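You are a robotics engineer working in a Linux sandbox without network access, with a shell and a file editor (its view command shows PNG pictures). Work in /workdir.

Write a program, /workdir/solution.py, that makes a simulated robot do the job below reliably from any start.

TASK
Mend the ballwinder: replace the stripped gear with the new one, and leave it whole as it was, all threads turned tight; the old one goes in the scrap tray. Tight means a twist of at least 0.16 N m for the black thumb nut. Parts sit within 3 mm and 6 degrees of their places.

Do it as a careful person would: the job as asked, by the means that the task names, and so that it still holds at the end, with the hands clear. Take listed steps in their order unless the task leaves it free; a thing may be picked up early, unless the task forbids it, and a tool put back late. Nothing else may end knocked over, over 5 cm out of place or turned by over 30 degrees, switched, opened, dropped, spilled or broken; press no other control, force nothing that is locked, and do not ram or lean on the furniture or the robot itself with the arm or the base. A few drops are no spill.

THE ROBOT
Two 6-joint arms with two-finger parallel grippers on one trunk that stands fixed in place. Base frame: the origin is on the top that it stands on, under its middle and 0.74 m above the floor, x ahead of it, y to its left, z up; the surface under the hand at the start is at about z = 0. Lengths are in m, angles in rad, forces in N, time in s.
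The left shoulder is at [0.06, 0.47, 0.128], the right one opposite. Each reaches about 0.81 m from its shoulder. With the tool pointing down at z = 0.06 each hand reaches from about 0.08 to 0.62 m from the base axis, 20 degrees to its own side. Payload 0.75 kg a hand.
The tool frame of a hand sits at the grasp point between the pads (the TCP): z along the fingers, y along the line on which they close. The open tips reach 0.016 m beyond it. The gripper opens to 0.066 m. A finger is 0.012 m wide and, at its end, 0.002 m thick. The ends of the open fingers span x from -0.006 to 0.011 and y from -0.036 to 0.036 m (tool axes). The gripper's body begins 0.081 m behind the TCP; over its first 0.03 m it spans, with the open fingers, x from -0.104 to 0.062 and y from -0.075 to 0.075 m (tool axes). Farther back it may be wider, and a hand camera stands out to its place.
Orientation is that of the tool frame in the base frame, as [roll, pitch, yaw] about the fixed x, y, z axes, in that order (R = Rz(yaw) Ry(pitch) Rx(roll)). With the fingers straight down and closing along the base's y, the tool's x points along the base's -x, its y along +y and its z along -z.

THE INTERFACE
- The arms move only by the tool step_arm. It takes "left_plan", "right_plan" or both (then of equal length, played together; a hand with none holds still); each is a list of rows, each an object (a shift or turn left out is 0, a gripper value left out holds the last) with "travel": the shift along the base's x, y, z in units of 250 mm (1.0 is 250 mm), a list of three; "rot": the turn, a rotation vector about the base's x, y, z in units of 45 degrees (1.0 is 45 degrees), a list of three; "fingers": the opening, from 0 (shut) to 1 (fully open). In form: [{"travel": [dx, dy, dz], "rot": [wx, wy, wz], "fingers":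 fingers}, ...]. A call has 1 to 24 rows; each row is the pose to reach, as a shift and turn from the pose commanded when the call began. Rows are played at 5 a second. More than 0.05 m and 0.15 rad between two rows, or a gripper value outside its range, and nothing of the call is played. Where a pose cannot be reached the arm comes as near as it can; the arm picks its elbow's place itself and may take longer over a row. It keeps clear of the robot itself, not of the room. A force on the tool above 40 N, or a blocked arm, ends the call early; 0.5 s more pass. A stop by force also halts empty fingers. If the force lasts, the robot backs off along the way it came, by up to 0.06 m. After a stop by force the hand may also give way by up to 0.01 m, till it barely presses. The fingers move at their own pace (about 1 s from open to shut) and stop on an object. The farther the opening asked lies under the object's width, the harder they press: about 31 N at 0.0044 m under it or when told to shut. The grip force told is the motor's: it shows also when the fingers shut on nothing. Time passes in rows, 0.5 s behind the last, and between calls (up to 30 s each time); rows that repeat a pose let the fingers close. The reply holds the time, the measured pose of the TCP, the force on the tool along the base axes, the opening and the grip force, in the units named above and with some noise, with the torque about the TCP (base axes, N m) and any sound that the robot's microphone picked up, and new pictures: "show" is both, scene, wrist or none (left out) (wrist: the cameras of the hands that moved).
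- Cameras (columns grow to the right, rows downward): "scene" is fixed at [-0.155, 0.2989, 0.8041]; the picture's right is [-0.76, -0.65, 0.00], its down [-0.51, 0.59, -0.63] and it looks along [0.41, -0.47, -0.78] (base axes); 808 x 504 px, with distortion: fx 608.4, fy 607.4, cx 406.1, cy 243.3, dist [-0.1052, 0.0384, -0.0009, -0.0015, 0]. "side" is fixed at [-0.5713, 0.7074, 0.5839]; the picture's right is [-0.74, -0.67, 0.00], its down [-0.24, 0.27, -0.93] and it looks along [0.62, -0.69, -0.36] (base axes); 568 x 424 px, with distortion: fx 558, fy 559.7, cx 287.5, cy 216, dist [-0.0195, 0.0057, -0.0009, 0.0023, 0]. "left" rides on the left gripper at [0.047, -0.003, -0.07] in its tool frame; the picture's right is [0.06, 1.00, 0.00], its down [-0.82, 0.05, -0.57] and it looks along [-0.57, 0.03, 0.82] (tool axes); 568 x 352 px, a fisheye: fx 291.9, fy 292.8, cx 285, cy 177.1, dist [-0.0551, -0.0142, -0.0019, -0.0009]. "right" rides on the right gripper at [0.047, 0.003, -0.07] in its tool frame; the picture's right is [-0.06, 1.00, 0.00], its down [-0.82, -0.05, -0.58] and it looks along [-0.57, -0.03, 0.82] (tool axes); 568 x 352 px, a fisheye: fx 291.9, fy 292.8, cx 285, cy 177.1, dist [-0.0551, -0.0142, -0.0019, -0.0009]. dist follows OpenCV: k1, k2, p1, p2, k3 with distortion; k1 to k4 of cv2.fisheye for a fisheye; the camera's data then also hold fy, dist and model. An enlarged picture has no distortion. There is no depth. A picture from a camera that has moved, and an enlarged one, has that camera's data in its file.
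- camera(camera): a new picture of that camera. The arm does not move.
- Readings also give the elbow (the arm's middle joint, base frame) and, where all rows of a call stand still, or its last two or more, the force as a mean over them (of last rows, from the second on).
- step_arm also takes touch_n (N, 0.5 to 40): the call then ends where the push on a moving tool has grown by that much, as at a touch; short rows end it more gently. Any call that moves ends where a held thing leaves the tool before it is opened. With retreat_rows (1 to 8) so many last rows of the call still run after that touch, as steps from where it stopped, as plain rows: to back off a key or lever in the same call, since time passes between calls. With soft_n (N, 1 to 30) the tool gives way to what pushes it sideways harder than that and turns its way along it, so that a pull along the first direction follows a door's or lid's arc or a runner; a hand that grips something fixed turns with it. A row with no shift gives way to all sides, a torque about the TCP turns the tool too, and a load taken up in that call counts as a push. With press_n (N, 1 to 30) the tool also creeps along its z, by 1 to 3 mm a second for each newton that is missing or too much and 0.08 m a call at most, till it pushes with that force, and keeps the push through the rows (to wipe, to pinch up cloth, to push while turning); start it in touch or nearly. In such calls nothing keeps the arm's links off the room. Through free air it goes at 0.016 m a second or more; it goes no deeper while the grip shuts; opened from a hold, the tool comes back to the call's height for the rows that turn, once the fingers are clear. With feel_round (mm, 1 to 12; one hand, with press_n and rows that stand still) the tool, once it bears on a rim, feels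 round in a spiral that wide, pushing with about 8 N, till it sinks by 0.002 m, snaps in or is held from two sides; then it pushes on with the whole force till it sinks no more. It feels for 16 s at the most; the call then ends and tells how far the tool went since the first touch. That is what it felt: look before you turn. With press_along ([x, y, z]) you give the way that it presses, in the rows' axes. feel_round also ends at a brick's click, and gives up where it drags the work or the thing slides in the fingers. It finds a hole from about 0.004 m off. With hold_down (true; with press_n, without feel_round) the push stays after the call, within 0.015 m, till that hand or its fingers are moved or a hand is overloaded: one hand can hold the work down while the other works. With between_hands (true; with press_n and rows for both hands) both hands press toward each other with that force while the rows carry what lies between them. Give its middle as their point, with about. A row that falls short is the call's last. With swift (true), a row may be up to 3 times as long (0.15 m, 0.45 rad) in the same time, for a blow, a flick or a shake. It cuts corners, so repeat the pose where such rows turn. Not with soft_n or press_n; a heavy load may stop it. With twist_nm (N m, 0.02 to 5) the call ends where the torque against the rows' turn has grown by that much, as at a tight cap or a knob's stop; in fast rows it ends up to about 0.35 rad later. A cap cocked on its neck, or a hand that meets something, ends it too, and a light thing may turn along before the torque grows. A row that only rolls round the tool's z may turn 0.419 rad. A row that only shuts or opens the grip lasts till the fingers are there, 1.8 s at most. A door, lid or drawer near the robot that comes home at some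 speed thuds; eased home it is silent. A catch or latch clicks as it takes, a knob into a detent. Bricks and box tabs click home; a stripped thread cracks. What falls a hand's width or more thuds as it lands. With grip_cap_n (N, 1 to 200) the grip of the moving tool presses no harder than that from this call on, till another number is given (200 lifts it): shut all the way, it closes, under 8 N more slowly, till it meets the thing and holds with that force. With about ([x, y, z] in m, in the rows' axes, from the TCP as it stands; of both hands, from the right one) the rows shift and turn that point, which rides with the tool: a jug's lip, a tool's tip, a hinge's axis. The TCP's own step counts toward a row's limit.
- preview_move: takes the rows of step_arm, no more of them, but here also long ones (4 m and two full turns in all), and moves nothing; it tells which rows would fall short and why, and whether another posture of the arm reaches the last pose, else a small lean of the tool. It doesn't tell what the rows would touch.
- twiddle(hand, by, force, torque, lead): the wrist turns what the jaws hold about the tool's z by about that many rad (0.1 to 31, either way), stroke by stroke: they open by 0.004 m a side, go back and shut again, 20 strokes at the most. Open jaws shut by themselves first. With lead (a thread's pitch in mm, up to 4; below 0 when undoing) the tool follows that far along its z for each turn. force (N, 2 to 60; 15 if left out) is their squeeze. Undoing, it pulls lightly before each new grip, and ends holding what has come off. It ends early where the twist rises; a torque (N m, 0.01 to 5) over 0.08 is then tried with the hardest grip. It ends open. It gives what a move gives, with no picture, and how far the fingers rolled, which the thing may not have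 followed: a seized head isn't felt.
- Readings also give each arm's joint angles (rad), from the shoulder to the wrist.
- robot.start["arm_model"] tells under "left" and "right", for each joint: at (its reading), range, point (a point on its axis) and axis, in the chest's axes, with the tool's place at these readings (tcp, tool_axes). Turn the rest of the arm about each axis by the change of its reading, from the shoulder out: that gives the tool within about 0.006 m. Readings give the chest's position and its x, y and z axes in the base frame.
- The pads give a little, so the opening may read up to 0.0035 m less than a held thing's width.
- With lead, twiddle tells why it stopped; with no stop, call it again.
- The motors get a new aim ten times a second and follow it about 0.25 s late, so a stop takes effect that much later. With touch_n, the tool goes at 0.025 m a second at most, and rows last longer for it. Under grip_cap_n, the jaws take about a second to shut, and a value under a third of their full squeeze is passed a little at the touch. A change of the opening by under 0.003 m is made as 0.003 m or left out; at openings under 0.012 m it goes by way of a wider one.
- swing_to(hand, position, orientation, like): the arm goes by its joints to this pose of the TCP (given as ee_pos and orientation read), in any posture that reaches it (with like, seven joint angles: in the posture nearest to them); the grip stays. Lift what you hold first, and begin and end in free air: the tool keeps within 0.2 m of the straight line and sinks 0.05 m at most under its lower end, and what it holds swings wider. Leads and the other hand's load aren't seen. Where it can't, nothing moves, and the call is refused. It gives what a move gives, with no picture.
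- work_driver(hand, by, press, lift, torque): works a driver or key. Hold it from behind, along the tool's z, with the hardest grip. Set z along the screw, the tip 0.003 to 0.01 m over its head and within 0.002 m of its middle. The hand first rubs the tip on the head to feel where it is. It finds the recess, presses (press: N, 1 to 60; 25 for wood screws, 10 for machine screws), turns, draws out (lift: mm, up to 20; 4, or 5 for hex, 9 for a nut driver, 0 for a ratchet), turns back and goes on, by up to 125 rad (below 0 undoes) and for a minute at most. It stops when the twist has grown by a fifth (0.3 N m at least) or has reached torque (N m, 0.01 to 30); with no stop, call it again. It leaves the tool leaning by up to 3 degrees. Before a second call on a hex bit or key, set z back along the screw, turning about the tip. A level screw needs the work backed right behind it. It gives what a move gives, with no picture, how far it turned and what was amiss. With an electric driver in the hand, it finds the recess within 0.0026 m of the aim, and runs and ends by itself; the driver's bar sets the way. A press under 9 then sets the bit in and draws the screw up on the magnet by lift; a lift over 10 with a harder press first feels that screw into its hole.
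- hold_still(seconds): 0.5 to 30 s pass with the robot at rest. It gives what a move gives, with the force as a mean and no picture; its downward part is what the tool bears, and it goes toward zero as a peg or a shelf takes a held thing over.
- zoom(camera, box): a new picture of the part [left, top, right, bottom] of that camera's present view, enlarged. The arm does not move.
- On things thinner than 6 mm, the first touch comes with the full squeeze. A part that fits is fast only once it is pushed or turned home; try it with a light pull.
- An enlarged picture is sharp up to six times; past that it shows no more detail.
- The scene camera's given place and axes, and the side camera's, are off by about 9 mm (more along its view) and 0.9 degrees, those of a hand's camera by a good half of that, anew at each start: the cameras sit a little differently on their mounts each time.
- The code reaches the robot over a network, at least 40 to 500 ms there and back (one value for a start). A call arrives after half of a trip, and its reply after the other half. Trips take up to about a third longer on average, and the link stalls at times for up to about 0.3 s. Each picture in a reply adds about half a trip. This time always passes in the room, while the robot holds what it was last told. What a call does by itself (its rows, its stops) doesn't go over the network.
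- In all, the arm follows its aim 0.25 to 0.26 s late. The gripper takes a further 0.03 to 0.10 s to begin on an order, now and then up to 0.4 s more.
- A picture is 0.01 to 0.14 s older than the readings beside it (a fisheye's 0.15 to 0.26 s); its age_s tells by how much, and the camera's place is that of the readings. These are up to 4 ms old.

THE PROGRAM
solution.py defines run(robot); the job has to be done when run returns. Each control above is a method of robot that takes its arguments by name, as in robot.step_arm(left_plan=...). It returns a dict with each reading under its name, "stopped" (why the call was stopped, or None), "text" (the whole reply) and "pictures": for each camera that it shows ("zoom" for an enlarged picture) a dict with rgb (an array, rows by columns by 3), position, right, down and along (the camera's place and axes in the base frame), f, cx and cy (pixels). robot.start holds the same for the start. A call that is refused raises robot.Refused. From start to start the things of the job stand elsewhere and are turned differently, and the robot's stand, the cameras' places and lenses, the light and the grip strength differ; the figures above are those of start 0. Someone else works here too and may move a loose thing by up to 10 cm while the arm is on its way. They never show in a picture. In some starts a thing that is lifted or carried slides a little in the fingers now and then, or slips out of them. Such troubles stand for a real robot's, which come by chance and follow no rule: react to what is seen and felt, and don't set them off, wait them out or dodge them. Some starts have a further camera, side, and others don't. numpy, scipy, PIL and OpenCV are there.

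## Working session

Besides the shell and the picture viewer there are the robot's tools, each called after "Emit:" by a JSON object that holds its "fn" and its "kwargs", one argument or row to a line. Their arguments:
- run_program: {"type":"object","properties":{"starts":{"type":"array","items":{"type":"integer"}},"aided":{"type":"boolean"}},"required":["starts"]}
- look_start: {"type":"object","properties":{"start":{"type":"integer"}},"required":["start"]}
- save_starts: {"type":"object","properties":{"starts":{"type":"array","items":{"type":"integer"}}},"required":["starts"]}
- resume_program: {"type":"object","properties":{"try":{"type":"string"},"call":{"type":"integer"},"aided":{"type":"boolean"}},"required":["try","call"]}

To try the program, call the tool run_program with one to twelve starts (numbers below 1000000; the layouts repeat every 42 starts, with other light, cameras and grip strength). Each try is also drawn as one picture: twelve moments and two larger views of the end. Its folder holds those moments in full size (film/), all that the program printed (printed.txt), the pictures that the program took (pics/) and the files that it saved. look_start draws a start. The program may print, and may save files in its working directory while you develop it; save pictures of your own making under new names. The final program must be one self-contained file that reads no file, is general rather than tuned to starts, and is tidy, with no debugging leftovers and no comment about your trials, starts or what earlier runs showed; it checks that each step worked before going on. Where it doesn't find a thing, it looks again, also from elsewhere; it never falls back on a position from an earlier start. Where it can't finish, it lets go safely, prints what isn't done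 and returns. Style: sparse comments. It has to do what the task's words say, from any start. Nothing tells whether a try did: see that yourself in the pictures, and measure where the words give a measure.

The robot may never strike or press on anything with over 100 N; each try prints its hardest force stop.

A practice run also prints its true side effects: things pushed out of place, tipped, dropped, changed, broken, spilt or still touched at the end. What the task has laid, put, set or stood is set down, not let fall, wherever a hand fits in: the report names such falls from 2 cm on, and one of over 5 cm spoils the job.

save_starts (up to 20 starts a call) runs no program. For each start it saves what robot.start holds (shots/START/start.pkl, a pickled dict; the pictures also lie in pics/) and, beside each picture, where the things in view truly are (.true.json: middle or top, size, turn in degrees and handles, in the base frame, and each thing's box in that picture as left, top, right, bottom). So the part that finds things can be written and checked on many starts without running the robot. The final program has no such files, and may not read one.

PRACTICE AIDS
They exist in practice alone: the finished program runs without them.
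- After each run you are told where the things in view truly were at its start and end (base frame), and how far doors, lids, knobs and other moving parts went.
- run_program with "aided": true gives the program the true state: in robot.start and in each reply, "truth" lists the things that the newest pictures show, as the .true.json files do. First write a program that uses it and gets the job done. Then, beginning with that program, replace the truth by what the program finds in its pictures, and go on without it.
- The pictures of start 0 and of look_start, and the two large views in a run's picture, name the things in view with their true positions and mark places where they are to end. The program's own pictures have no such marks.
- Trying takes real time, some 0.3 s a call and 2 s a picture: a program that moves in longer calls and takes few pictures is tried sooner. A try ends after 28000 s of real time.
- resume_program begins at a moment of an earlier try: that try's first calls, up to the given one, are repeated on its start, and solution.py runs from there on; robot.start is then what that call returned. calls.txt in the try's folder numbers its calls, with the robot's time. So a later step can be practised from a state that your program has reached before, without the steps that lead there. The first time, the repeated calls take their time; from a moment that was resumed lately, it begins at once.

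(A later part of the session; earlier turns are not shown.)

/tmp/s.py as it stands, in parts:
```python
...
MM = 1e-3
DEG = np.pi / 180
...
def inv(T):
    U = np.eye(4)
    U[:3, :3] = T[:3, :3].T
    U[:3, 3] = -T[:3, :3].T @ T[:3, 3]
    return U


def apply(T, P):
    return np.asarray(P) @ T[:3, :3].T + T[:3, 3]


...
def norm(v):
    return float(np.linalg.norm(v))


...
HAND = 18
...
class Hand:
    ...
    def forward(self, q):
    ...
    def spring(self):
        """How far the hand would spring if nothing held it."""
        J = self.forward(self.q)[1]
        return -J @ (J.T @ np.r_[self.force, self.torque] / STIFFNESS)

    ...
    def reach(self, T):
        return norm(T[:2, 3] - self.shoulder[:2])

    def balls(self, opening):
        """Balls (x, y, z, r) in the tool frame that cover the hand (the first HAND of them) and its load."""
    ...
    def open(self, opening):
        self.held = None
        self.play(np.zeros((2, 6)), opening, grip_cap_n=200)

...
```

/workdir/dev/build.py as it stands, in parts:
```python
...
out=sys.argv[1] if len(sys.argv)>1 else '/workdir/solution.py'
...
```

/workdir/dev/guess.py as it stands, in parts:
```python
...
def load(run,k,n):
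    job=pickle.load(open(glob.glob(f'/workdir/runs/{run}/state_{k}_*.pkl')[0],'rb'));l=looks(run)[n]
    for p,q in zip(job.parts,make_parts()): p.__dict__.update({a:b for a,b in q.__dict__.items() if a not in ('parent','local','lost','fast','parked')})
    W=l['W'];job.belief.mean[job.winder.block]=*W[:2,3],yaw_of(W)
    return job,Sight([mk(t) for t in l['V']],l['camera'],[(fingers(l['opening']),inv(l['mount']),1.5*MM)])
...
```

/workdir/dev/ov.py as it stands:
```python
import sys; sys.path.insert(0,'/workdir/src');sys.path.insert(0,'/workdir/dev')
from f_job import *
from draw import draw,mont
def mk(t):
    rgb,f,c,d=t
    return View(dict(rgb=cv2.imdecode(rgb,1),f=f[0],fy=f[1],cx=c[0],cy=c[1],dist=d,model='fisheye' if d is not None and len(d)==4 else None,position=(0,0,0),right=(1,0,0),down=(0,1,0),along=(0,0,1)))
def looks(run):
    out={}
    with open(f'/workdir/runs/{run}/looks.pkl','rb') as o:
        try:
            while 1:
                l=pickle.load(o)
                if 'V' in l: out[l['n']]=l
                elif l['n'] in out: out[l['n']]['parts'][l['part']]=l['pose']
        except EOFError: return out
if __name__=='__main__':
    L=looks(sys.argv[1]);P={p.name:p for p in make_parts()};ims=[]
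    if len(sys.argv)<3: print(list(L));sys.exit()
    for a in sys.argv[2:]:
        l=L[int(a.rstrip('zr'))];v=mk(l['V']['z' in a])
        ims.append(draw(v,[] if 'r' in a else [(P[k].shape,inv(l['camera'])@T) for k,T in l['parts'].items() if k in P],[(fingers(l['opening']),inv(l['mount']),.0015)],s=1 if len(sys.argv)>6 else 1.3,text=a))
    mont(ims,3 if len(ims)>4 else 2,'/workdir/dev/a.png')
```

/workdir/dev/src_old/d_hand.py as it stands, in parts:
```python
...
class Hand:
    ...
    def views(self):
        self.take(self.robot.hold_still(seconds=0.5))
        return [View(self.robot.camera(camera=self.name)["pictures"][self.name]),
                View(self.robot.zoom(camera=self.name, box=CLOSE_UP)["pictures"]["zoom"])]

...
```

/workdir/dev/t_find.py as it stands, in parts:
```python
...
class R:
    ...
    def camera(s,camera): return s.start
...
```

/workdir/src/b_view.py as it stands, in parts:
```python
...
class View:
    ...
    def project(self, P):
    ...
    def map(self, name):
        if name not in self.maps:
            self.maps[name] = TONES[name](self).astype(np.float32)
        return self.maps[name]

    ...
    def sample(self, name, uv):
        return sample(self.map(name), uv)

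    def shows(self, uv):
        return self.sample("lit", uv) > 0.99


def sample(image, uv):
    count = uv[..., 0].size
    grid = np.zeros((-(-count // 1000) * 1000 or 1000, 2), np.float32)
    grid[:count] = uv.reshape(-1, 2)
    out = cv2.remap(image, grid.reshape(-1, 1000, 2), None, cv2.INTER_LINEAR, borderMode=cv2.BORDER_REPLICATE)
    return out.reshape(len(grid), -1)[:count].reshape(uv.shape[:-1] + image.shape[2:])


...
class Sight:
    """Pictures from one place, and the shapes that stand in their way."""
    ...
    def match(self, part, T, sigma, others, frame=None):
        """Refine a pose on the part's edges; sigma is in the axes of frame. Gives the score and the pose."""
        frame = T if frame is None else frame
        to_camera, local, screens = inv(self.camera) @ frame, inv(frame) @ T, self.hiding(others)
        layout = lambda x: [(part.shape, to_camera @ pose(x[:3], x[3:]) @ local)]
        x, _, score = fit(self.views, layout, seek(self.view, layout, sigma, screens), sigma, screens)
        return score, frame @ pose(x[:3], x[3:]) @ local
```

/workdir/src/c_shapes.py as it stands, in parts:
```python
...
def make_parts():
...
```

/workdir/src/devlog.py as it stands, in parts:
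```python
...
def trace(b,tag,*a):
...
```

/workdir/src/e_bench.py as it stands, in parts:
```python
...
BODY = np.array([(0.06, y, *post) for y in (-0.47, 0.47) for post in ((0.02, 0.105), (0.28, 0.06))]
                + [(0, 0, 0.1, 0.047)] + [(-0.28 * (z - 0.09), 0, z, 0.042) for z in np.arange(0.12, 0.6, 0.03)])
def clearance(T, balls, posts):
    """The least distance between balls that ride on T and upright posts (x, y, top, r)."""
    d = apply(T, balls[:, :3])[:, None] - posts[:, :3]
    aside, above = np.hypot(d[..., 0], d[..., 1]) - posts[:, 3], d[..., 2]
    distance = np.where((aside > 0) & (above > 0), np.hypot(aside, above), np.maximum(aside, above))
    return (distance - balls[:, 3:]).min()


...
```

View /workdir/dev/b.png

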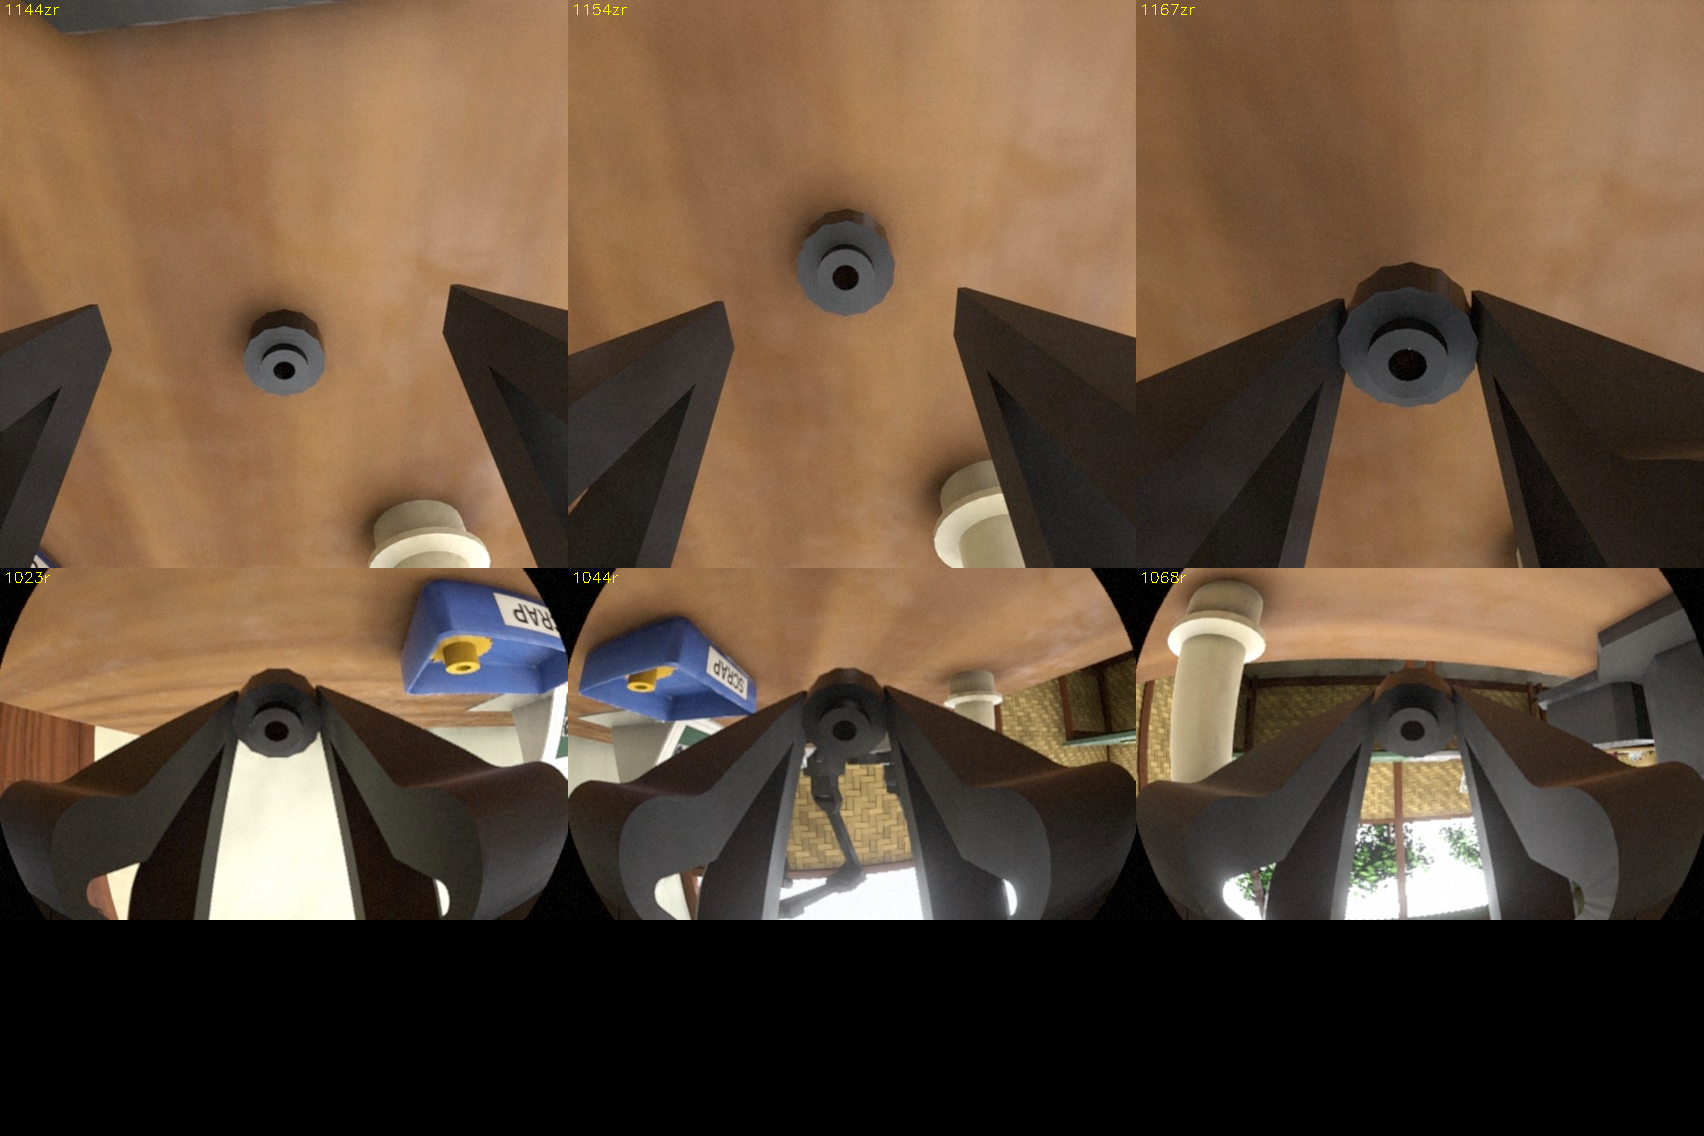

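View /workdir/dev/a.png

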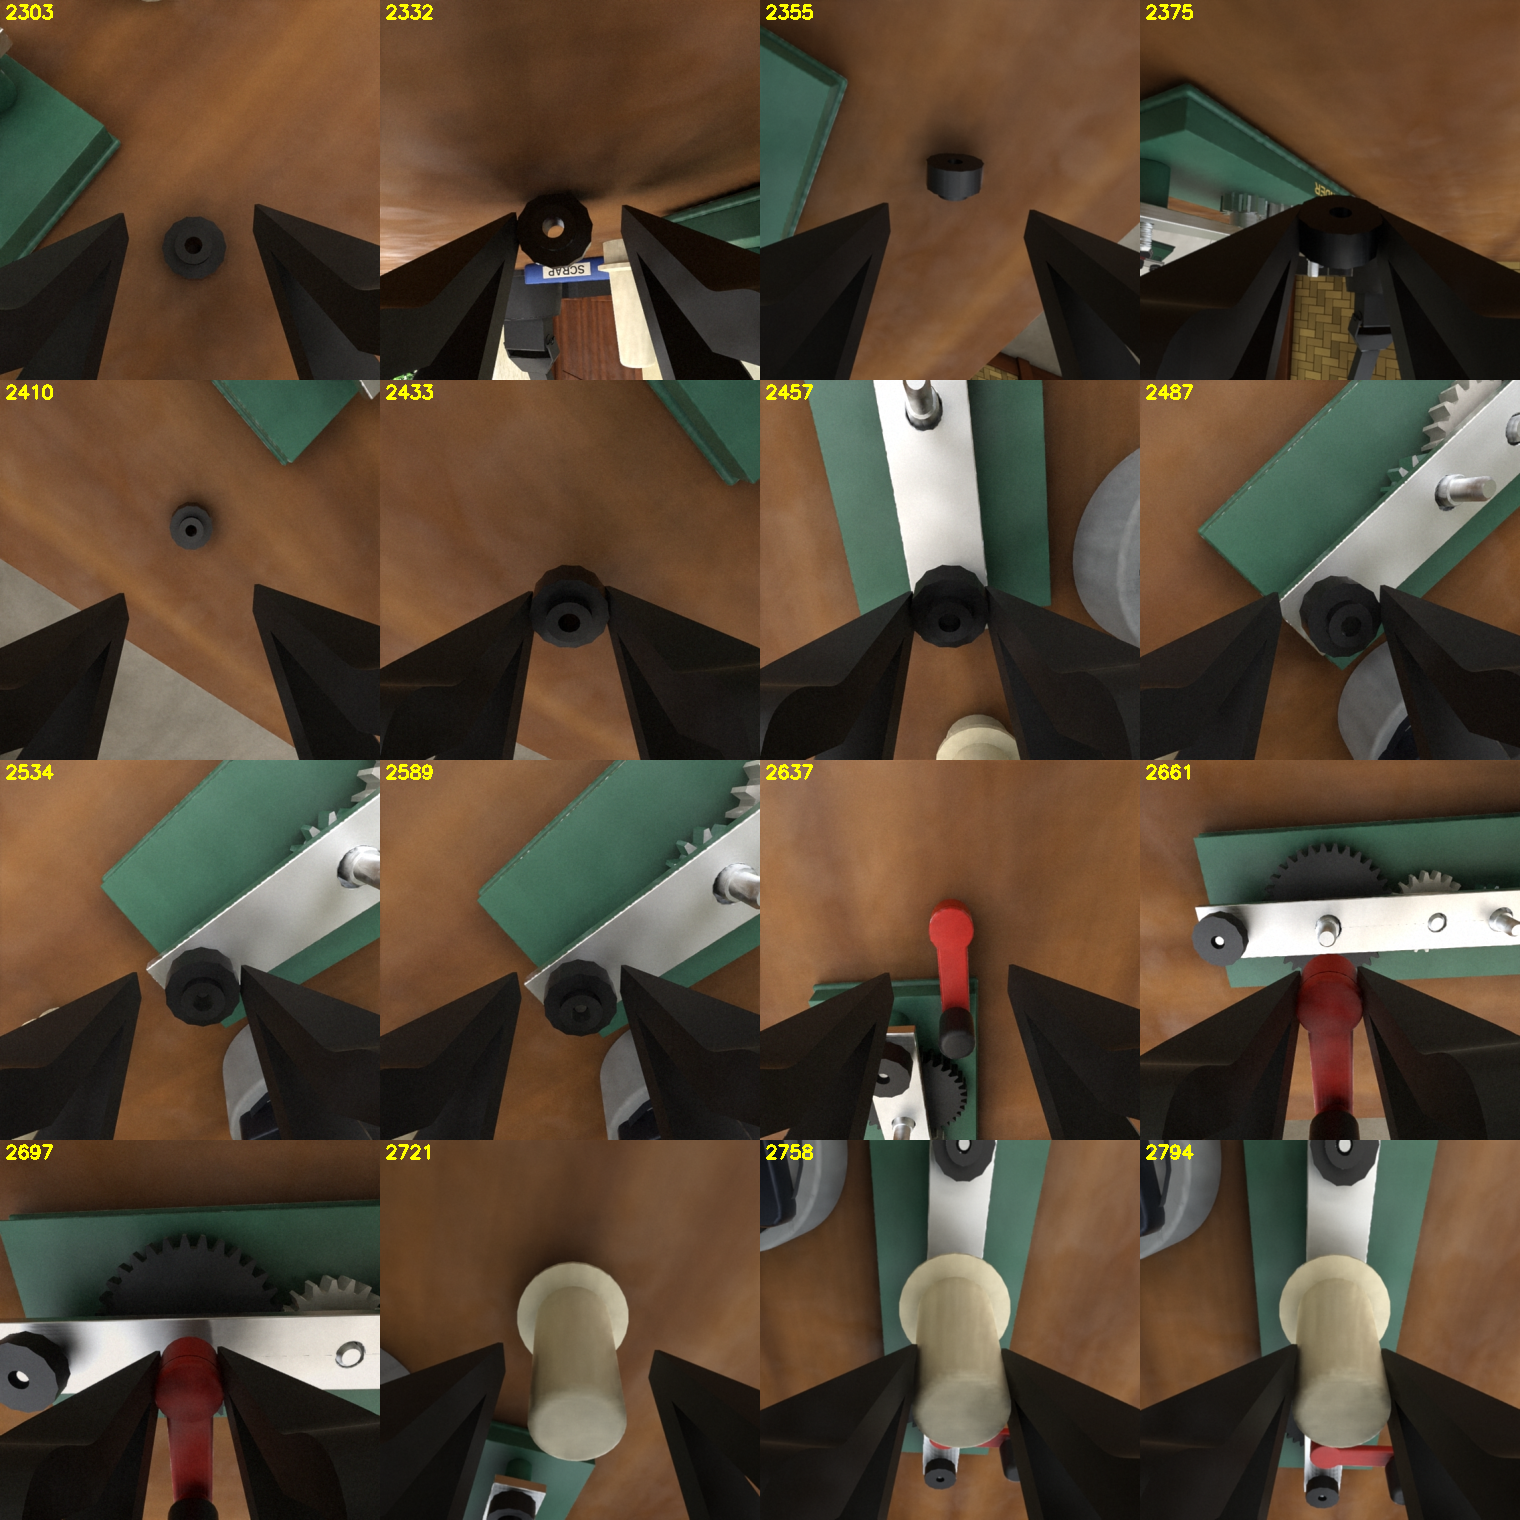

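```bash
cd /workdir && for r in 253 255 257; do echo == $r; grep -B5 "SETBACK something is in the way\|SETBACK the right arm was" runs/057_start$r/trace.txt | grep -v look | cut -c1-190; done; echo; awk '$1>=1095&&$1<=1129' runs/057_start257/trace.txt | grep -E '!!|hand|route' | cut -c1-170; grep -h -o "the arm would meet[^;]*\|out of reach[^(]*([^:]*: [^;]*" runs/05[457]_*/trace.txt | sed 's/rows\? [0-9, to-]*//g' | sort | uniq -c
```

```text
== 253
298   sink [1.1 0.4 37.0 0.4 -1.3 0.4] [-1.0 1.1 3.0]
299 !! step_arm right hand out of reach, approached as far as the arm can: row 1 (row 1: the arm would meet the robot's body; short by 0.003 m and 0.0 rad)
299   sink [1.1 0.4 37.0 0.4 -1.3 0.4] [-0.7 0.7 2.2]
300 !! step_arm right hand out of reach, approached as far as the arm can: row 1 (row 1: the arm would meet the robot's body; short by 0.003 m and 0.0 rad)
300   sink [1.1 0.4 37.0 0.4 -1.3 0.4] [-0.9 -0.1 2.8]
300 SETBACK something is in the way under the nut by the cone
== 255
517   sink [1.9 4.4 39.1 -0.4 -0.7 -0.2] [-0.7 -0.8 2.6]
518 !! step_arm left hand out of reach, approached as far as the arm can: row 1 (row 1: the arm would meet the robot's body; short by 0.003 m and 0.0 rad)
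518   sink [1.9 4.4 39.1 -0.4 -0.7 -0.2] [-1.1 -1.0 1.9]
519 !! step_arm left hand out of reach, approached as far as the arm can: row 1 (row 1: the arm would meet the robot's body; short by 0.003 m and 0.0 rad)
519   sink [1.9 4.4 39.1 -0.4 -0.7 -0.2] [0.3 -0.8 2.5]
519 SETBACK something is in the way under the nut by the crank
--
522 route left [60.5 276.6 60.8] roll -0.8 lack 0 z [220.0 220.0]
528 locate nut by the crank [0.1 0.2 -0.2 0.1 0.3 0.3] 0.81 0.95 True true-est [6.1 0.1 -1.4] tilt 87
529 !! step_arm left hand out of reach, approached as far as the arm can: row 3 (row 3: the arm would meet the robot's body; short by 0.009 m and 0.0 rad)
529   sink [-2.2 0.9 29.9 1.0 1.8 1.2] [5.2 7.1 17.3]
529 SETBACK something is in the way under the nut by the crank
== 257
1029 !! step_arm right hand out of reach, approached as far as the arm can: row 1 (row 1: the arm would meet the robot's body; short by 0.003 m and 0.0 rad)
1029   sink [-0.9 5.2 26.7 -0.1 -0.2 0.4] [-2.2 1.3 5.2]
1030   sink [-0.9 5.2 26.7 -0.1 -0.2 0.4] [-2.2 2.0 4.6]
1031 !! step_arm right hand out of reach, approached as far as the arm can: row 1 (row 1: the arm would meet the robot's body; short by 0.003 m and 0.0 rad)
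1031   sink [-0.9 5.2 26.7 -0.1 -0.2 0.4] [-2.5 2.1 4.5]
1031 SETBACK something is in the way under the nut by the cone
--
1048   sink [1.2 -0.0 37.0 -0.0 0.4 -0.6] [2.1 -0.9 2.4]
1049   sink [1.2 -0.0 37.0 -0.0 0.4 -0.6] [1.7 -2.0 2.8]
1050   sink [1.2 -0.0 37.0 -0.0 0.4 -0.6] [0.9 -0.7 2.8]
1051   sink [1.2 -0.0 37.0 -0.0 0.4 -0.6] [1.1 0.5 2.3]
1052   sink [1.2 -0.0 37.0 -0.0 0.4 -0.6] [-0.5 -0.9 2.6]
1052 SETBACK something is in the way under the nut by the cone
1055 locate nut by the cone [-0.0 0.1 -0.0 0.0 -0.0 0.1] 0.72 0.98 True true-est [-4.2 -2 -2.7] tilt 131
1055 place nut by the cone [37.3 -262.5] 67 20
1055 route right [36.9 -262.7 62.1] roll 1.7 lack 0 z [58.9 62.1]
1056 !! step_arm right hand out of reach, approached as far as the arm can: row 1 (row 1: the arm would meet the robot's body; short by 0.003 m and 0.122 rad)
1056 SETBACK the right arm was stopped on its way
1059 locate nut by the cone [-0.0 0.1 -0.0 -0.1 -0.2 -0.0] 0.71 0.98 True true-est [-4.1 -1.4 -3.1] tilt 131
1059 place nut by the cone [37.3 -262.6] 67 20
1059 route right [37.0 -262.7 62.1] roll 1.7 lack 0 z [58.3 62.1]
1060 !! step_arm right hand out of reach, approached as far as the arm can: row 1 (row 1: the arm would meet the robot's body; short by 0.002 m and 0.087 rad)
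1060 SETBACK the right arm was stopped on its way

1095 route right [34.5 -268.2 64.9] roll -2.1 lack 0 z [124.9 124.9]
1102 !! step_arm right hand out of reach, approached as far as the arm can: row 3 (row 3: the arm would meet the robot's body; short by 0.004 m and 0.0 rad)
1103 !! step_arm right hand out of reach, approached as far as the arm can: row 1 (row 1: the arm would meet the robot's body; short by 0.006 m and 0.0 rad)
1107 !! step_arm right hand out of reach, approached as far as the arm can: row 1 (row 1: the arm would meet the robot's body; short by 0.005 m and 0.0 rad)
1108 !! step_arm right hand out of reach, approached as far as the arm can: row 1 (row 1: the arm would meet the robot's body; short by 0.005 m and 0.0 rad)
1112 !! step_arm right hand out of reach, approached as far as the arm can: row 1 (row 1: the arm would meet the robot's body; short by 0.005 m and 0.0 rad)
1113 !! step_arm right hand out of reach, approached as far as the arm can: row 1 (row 1: the arm would meet the robot's body; short by 0.005 m and 0.0 rad)
1114 !! step_arm right hand out of reach, approached as far as the arm can: row 1 (row 1: the arm would meet the robot's body; short by 0.005 m and 0.0 rad)
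1115 !! step_arm right hand out of reach, approached as far as the arm can: row 1 (row 1: the arm would meet the robot's body; short by 0.005 m and 0.0 rad)
1116 !! step_arm right hand out of reach, approached as far as the arm can: row 1 (row 1: the arm would meet the robot's body; short by 0.005 m and 0.0 rad)
1116 hand round r tip [316.6 -117.3 37.1] ax [-36.3 14.7] roll -2.1 F [1.8 1.0 2.1] Tz 0.13 op 42.7
1118 route right [210.0 -380.0 260.0] roll 0.2 lack 0 z [106.3 260.0]
1120 route right [37.8 -265.6 59.2] roll -1.7 lack 0 z [261.5 119.2]
      1 out of reach, approached as far as the arm can: (: the arm is stretched
    171 out of reach, approached as far as the arm can: (: the arm would meet the robot's body
```

```bash
cd /workdir && cat > dev/body.py <<'EOF'
import sys,glob,re; sys.path.insert(0,'/workdir/src')
from f_job import *
np.set_printoptions(precision=2,suppress=True,linewidth=200)
job=pickle.load(open(glob.glob('runs/057_start256/state_1_*.pkl')[0],'rb'));H={h.name:h for h in job.hands}
print(H['right'].limits.T,H['right'].pivots)
for r in sorted(glob.glob('runs/0[45]*')):
    try: S={s[0]:s for s in pickle.load(open(r+'/spring.pkl','rb'))};tr=open(r+'/trace.txt').read()
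    except Exception: continue
    last=None
    for m in re.finditer(r'^(\d+) !! .*meet the robot',tr,re.M):
        s=S.get(int(m[1]))
        if s is None or len(s)<13: continue
        h=H[s[3]];q=s[4];T=h.forward(q)[0]
        if last is not None and abs(q-last).max()<.25: continue
        last=q;B=h.balls(.04)[:HAND];c=[clearance(T,b[None],BODY) for b in B]
        w=apply(T,(0,0,-.2));t=T[:3,3]
        print(r[5:],m[1],s[3][0],'q',q,'tcp %.0f'%(h.reach(T)*1e3),'wrist %.0f z%.0f'%(norm(w[:2]-h.shoulder[:2])*1e3,w[2]*1e3),'clr %.0f ball %d'%(min(c)*1e3,np.argmin(c)),'lowest %.0f'%((apply(T,B[8:,:3])[:,2]-B[8:,3]).min()*1e3))
EOF
python3 dev/body.py
```

```text
[[-3.05 -1.82  0.03 -3.05 -1.83 -3.05]
 [ 3.05  1.22  3.11  3.05  2.2   3.05]] [[ 0.06 -0.47  0.08]
 [ 0.06 -0.47  0.13]
 [ 0.12 -0.42  0.42]
 [ 0.28 -0.29  0.43]
 [ 0.35 -0.23  0.43]
 [ 0.35 -0.23  0.33]]
048_start22 1250 r q [ 2.47 -0.46  2.7  -0.71  0.92 -1.32] tcp 204 wrist 155 z239 clr 43 ball 12 lowest 94
049_start64 395 l q [ 1.51  0.32  1.8  -0.03  0.52  2.61] tcp 502 wrist 406 z237 clr -13 ball 6 lowest 101
052_start147 358 l q [ 1.52  0.33  1.79 -0.09  0.51  2.64] tcp 507 wrist 409 z236 clr -15 ball 6 lowest 100
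053_start163 573 l q [ 1.12 -0.53  2.81  0.41  0.67 -1.36] tcp 180 wrist 127 z222 clr 30 ball 8 lowest 75
053_start203 378 l q [ 1.51  0.34  1.77 -0.04  0.53  2.65] tcp 509 wrist 413 z235 clr -15 ball 6 lowest 99
053_start203 756 r q [ 1.17 -0.6   2.83  0.45  0.73 -1.54] tcp 170 wrist 116 z224 clr 14 ball 12 lowest 77
054_start165 1188 r q [ 2.1  -0.13  2.76 -1.07  0.94  2.47] tcp 212 wrist 168 z172 clr 42 ball 8 lowest 34
054_start190 491 r q [ 0.97 -0.4   2.86  1.05  0.78 -2.1 ] tcp 204 wrist 128 z196 clr 33 ball 14 lowest 53
054_start190 639 r q [ 1.39 -0.64  2.65  0.04  1.13 -0.52] tcp 140 wrist 139 z276 clr 20 ball 17 lowest 137
055_start198 337 l q [ 1.92 -0.51  2.61 -0.02  1.04 -2.1 ] tcp 163 wrist 164 z267 clr 33 ball 8 lowest 130
055_start198 367 l q [ 2.09 -0.51  2.61  0.08  1.03  1.71] tcp 167 wrist 164 z267 clr 25 ball 12 lowest 133
055_start198 398 l q [ 2.14 -0.52  2.63 -0.17  0.99 -1.82] tcp 170 wrist 160 z263 clr 30 ball 8 lowest 131
055_start198 434 l q [ 2.8  -0.09  2.53 -0.58  1.31 -0.51] tcp 172 wrist 227 z204 clr 51 ball 3 lowest 54
055_start199 1398 r q [ 0.55 -0.18  2.79  1.    1.22 -2.61] tcp 190 wrist 157 z176 clr 15 ball 12 lowest 49
057_start253 293 r q [ 2.69 -0.15  2.72 -0.97  1.14  2.5 ] tcp 201 wrist 176 z181 clr 33 ball 8 lowest 49
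057_start255 512 l q [ 2.03 -0.26  2.8  -0.95  1.15  2.55] tcp 185 wrist 152 z187 clr 12 ball 12 lowest 54
057_start255 529 l q [ 0.66 -0.28  2.86  1.13  1.08 -2.4 ] tcp 200 wrist 134 z179 clr 23 ball 8 lowest 49
057_start256 108 r q [ 2.45 -0.6   2.76 -0.85  1.06 -1.2 ] tcp 196 wrist 129 z242 clr 25 ball 12 lowest 93
057_start257 1024 r q [ 1.64 -0.17  2.79 -1.16  1.03  2.53] tcp 217 wrist 158 z174 clr 40 ball 8 lowest 42
057_start257 1041 r q [ 0.27 -0.4   2.88  1.07  1.04 -2.35] tcp 192 wrist 122 z190 clr 15 ball 12 lowest 56
057_start257 1102 r q [ 0.99 -0.17  2.69  0.86  1.05  0.74] tcp 199 wrist 183 z191 clr 38 ball 8 lowest 42
```

```bash
cd /workdir && cat > dev/body2.py <<'EOF'
import sys,glob,re; sys.path.insert(0,'/workdir/src')
from f_job import *
np.set_printoptions(precision=2,suppress=True,linewidth=200)
job=pickle.load(open(glob.glob('runs/057_start256/state_1_*.pkl')[0],'rb'));H={h.name:h for h in job.hands};R=[]
for r in sorted(glob.glob('runs/05*')):
    try: S=pickle.load(open(r+'/spring.pkl','rb'));tr=open(r+'/trace.txt').read()
    except Exception: continue
    bad={int(m[1]) for m in re.finditer(r'^(\d+) !! .*meet the robot',tr,re.M)};last=np.zeros(7)
    for s in S:
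        h=H[s[3]];q=s[4];k=np.r_[q,s[0] in bad]
        if q[2]<2.4 or abs(k-last).max()<.15: continue
        last=k;T=h.forward(q)[0];sh=h.shoulder
        R.append([k[-1],q[2],q[1],h.reach(T),T[2,3],*[norm(apply(T,(0,0,-d))-sh) for d in (.05,.1,.15,.2)]])
R=np.array(R);b=R[:,0]>0;print(b.sum(),(~b).sum())
for j,n in enumerate('q2 q1 reach z d50 d100 d150 d200'.split(),1):
    print(n,'bad',np.percentile(R[b,j],[0,10,50,90,100]).round(3).tolist(),'ok',np.percentile(R[~b,j],[0,1,5,25,50,95,100]).round(3).tolist())
for j in (5,6,7): print(np.sort(R[b,j]*1e3).round(),[(t,int((R[~b,j]<t/1e3).sum())) for t in range(160,215,10)])
EOF
python3 dev/body2.py
```

```text
31 626
q2 bad [2.527, 2.634, 2.769, 2.857, 2.891] ok [2.4, 2.401, 2.404, 2.428, 2.488, 2.769, 2.893]
q1 bad [-0.643, -0.62, -0.517, -0.165, -0.089] ok [-1.037, -0.73, -0.665, -0.481, -0.318, -0.012, 0.157]
reach bad [0.14, 0.17, 0.198, 0.204, 0.217] ok [0.133, 0.147, 0.159, 0.197, 0.214, 0.306, 0.334]
z bad [0.031, 0.038, 0.065, 0.095, 0.101] ok [0.013, 0.017, 0.021, 0.047, 0.072, 0.136, 0.221]
d50 bad [0.14, 0.166, 0.173, 0.192, 0.202] ok [0.138, 0.156, 0.165, 0.185, 0.212, 0.285, 0.315]
d100 bad [0.141, 0.147, 0.157, 0.174, 0.189] ok [0.135, 0.151, 0.158, 0.194, 0.214, 0.267, 0.292]
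d150 bad [0.129, 0.138, 0.156, 0.183, 0.21] ok [0.128, 0.143, 0.158, 0.209, 0.229, 0.261, 0.277]
d200 bad [0.134, 0.144, 0.17, 0.209, 0.239] ok [0.134, 0.151, 0.17, 0.227, 0.25, 0.273, 0.274]
[140. 161. 163. 166. 168. 168. 168. 169. 171. 172. 172. 172. 173. 173. 173. 173. 174. 174. 174. 174. 174. 174. 176. 180. 186. 186. 188. 192. 198. 198. 202.] [(160, 13), (170, 59), (180, 131), (190, 179), (200, 219), (210, 297)]
[141. 142. 142. 147. 150. 150. 151. 152. 153. 156. 157. 157. 157. 157. 157. 157. 158. 158. 158. 158. 158. 159. 168. 168. 170. 172. 173. 174. 179. 179. 189.] [(160, 33), (170, 60), (180, 100), (190, 136), (200, 212), (210, 274)]
[129. 130. 137. 138. 143. 143. 145. 147. 148. 151. 154. 155. 155. 156. 156. 156. 156. 156. 157. 157. 159. 161. 162. 169. 170. 171. 180. 183. 186. 187. 210.] [(160, 34), (170, 49), (180, 74), (190, 94), (200, 127), (210, 164)]
```

```bash
cd /workdir && cat > dev/boss.py <<'EOF'
import sys,re,glob,warnings; sys.path.insert(0,'/workdir/dev');warnings.simplefilter('ignore')
from ov import *
from multiprocessing import Pool
np.set_printoptions(precision=2,suppress=True,linewidth=200)
nut=make_parts()[5]
def band(s,T):
    view,top=s.views[-1],apply(T,(0,0,14.6*MM*(T[2,2]>0)))
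    d=s.camera[:3,3]-top
    a,r=np.arctan2(d[1],d[0])+np.linspace(-.5,.5,15)[:,None],np.arange(3,11,.25)*MM
    uv=view.project(apply(inv(s.camera),top+np.stack([r*np.cos(a),r*np.sin(a),0*r*a],-1)))
    dark=view.sample('dark',uv).mean(0)
    if not view.shows(uv).all(): return None
    return (dark-np.maximum(np.minimum.accumulate(dark),np.minimum.accumulate(dark[::-1])[::-1])).max(),np.arctan2(norm(d[:2]),d[2])/DEG,norm(d)/MM
def one(run):
    L=looks(run);out=[];held=False
    for ln in open(f'runs/{run}/trace.txt'):
        m=re.match(r'(\d+) locate (nut.*?) \[.*True true-est \[(.*)\] tilt (\S+)',ln)
        if not m or int(m[1]) not in L: continue
        l=L[int(m[1])];T=l['parts'][m[2]]
        if abs(T[2,2])<.97 or m[2] in l['fitted']: continue
        b=band(Sight([mk(l['V'][1])],l['camera']),T)
        if b: out.append((run,int(m[1]),l['opening']<.027,float(m[4]),T[2,2]>0,*b))
    return out
if __name__=='__main__':
    R=sum(Pool(2).map(one,sys.argv[1:],1),[]);pickle.dump(R,open('/tmp/boss.pkl','wb'))
    for held in (1,0):
        for name,sel in (('up',lambda t:t<10),('inv',lambda t:t>170)):
            v=sorted([r for r in R if r[2]==held and sel(r[3])],key=lambda r:r[5]*(1 if name=='inv' else -1))
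            print(held,name,len(v),np.percentile([r[5] for r in v],[0,5,50,95,99,100]))
            for r in v[:5]: print('    ',r[0],r[1],r[4],np.array(r[5:]))
EOF
OMP_NUM_THREADS=1 python3 dev/boss.py $(ls runs | grep -E '^0(4[89]|5[02-57])_')
```

```text
1 up 825 [0.   0.   0.01 0.05 0.08 0.15]
     057_start253 923 True [ 0.15 26.49 88.35]
     057_start253 918 True [ 0.13 26.62 88.15]
     053_start159 799 True [ 0.11 28.07 88.99]
     057_start253 593 True [ 0.1  26.13 88.18]
     057_start253 934 True [ 0.1  27.26 88.3 ]
1 inv 29 [0.34 0.41 0.71 1.21 1.29 1.31]
     055_start195 485 False [ 0.34 12.62 72.73]
     054_start193 1251 False [ 0.4  13.97 86.53]
     053_start163 895 True [ 0.42 29.23 90.83]
     053_start163 891 True [ 0.43 29.43 90.78]
     054_start165 282 False [ 0.48 15.26 80.36]
0 up 654 [0.   0.   0.01 0.03 0.41 1.08]
     053_start163 878 True [ 1.08 29.74 89.94]
     053_start163 874 True [  0.98  24.9  106.66]
     053_start163 870 True [  0.92  20.5  128.61]
     055_start192 884 False [ 0.7 17.4 87.9]
     057_start253 1120 False [ 0.69 18.97 84.89]
0 inv 62 [0.12 0.16 0.57 1.02 1.17 1.23]
     048_start9 264 False [  0.12   6.57 183.07]
     048_start17 1165 False [  0.14   5.52 177.82]
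     055_start195 472 False [  0.14   8.89 121.33]
     055_start195 476 False [ 0.16  9.92 99.15]
     054_start165 267 False [  0.16   9.16 132.37]
```

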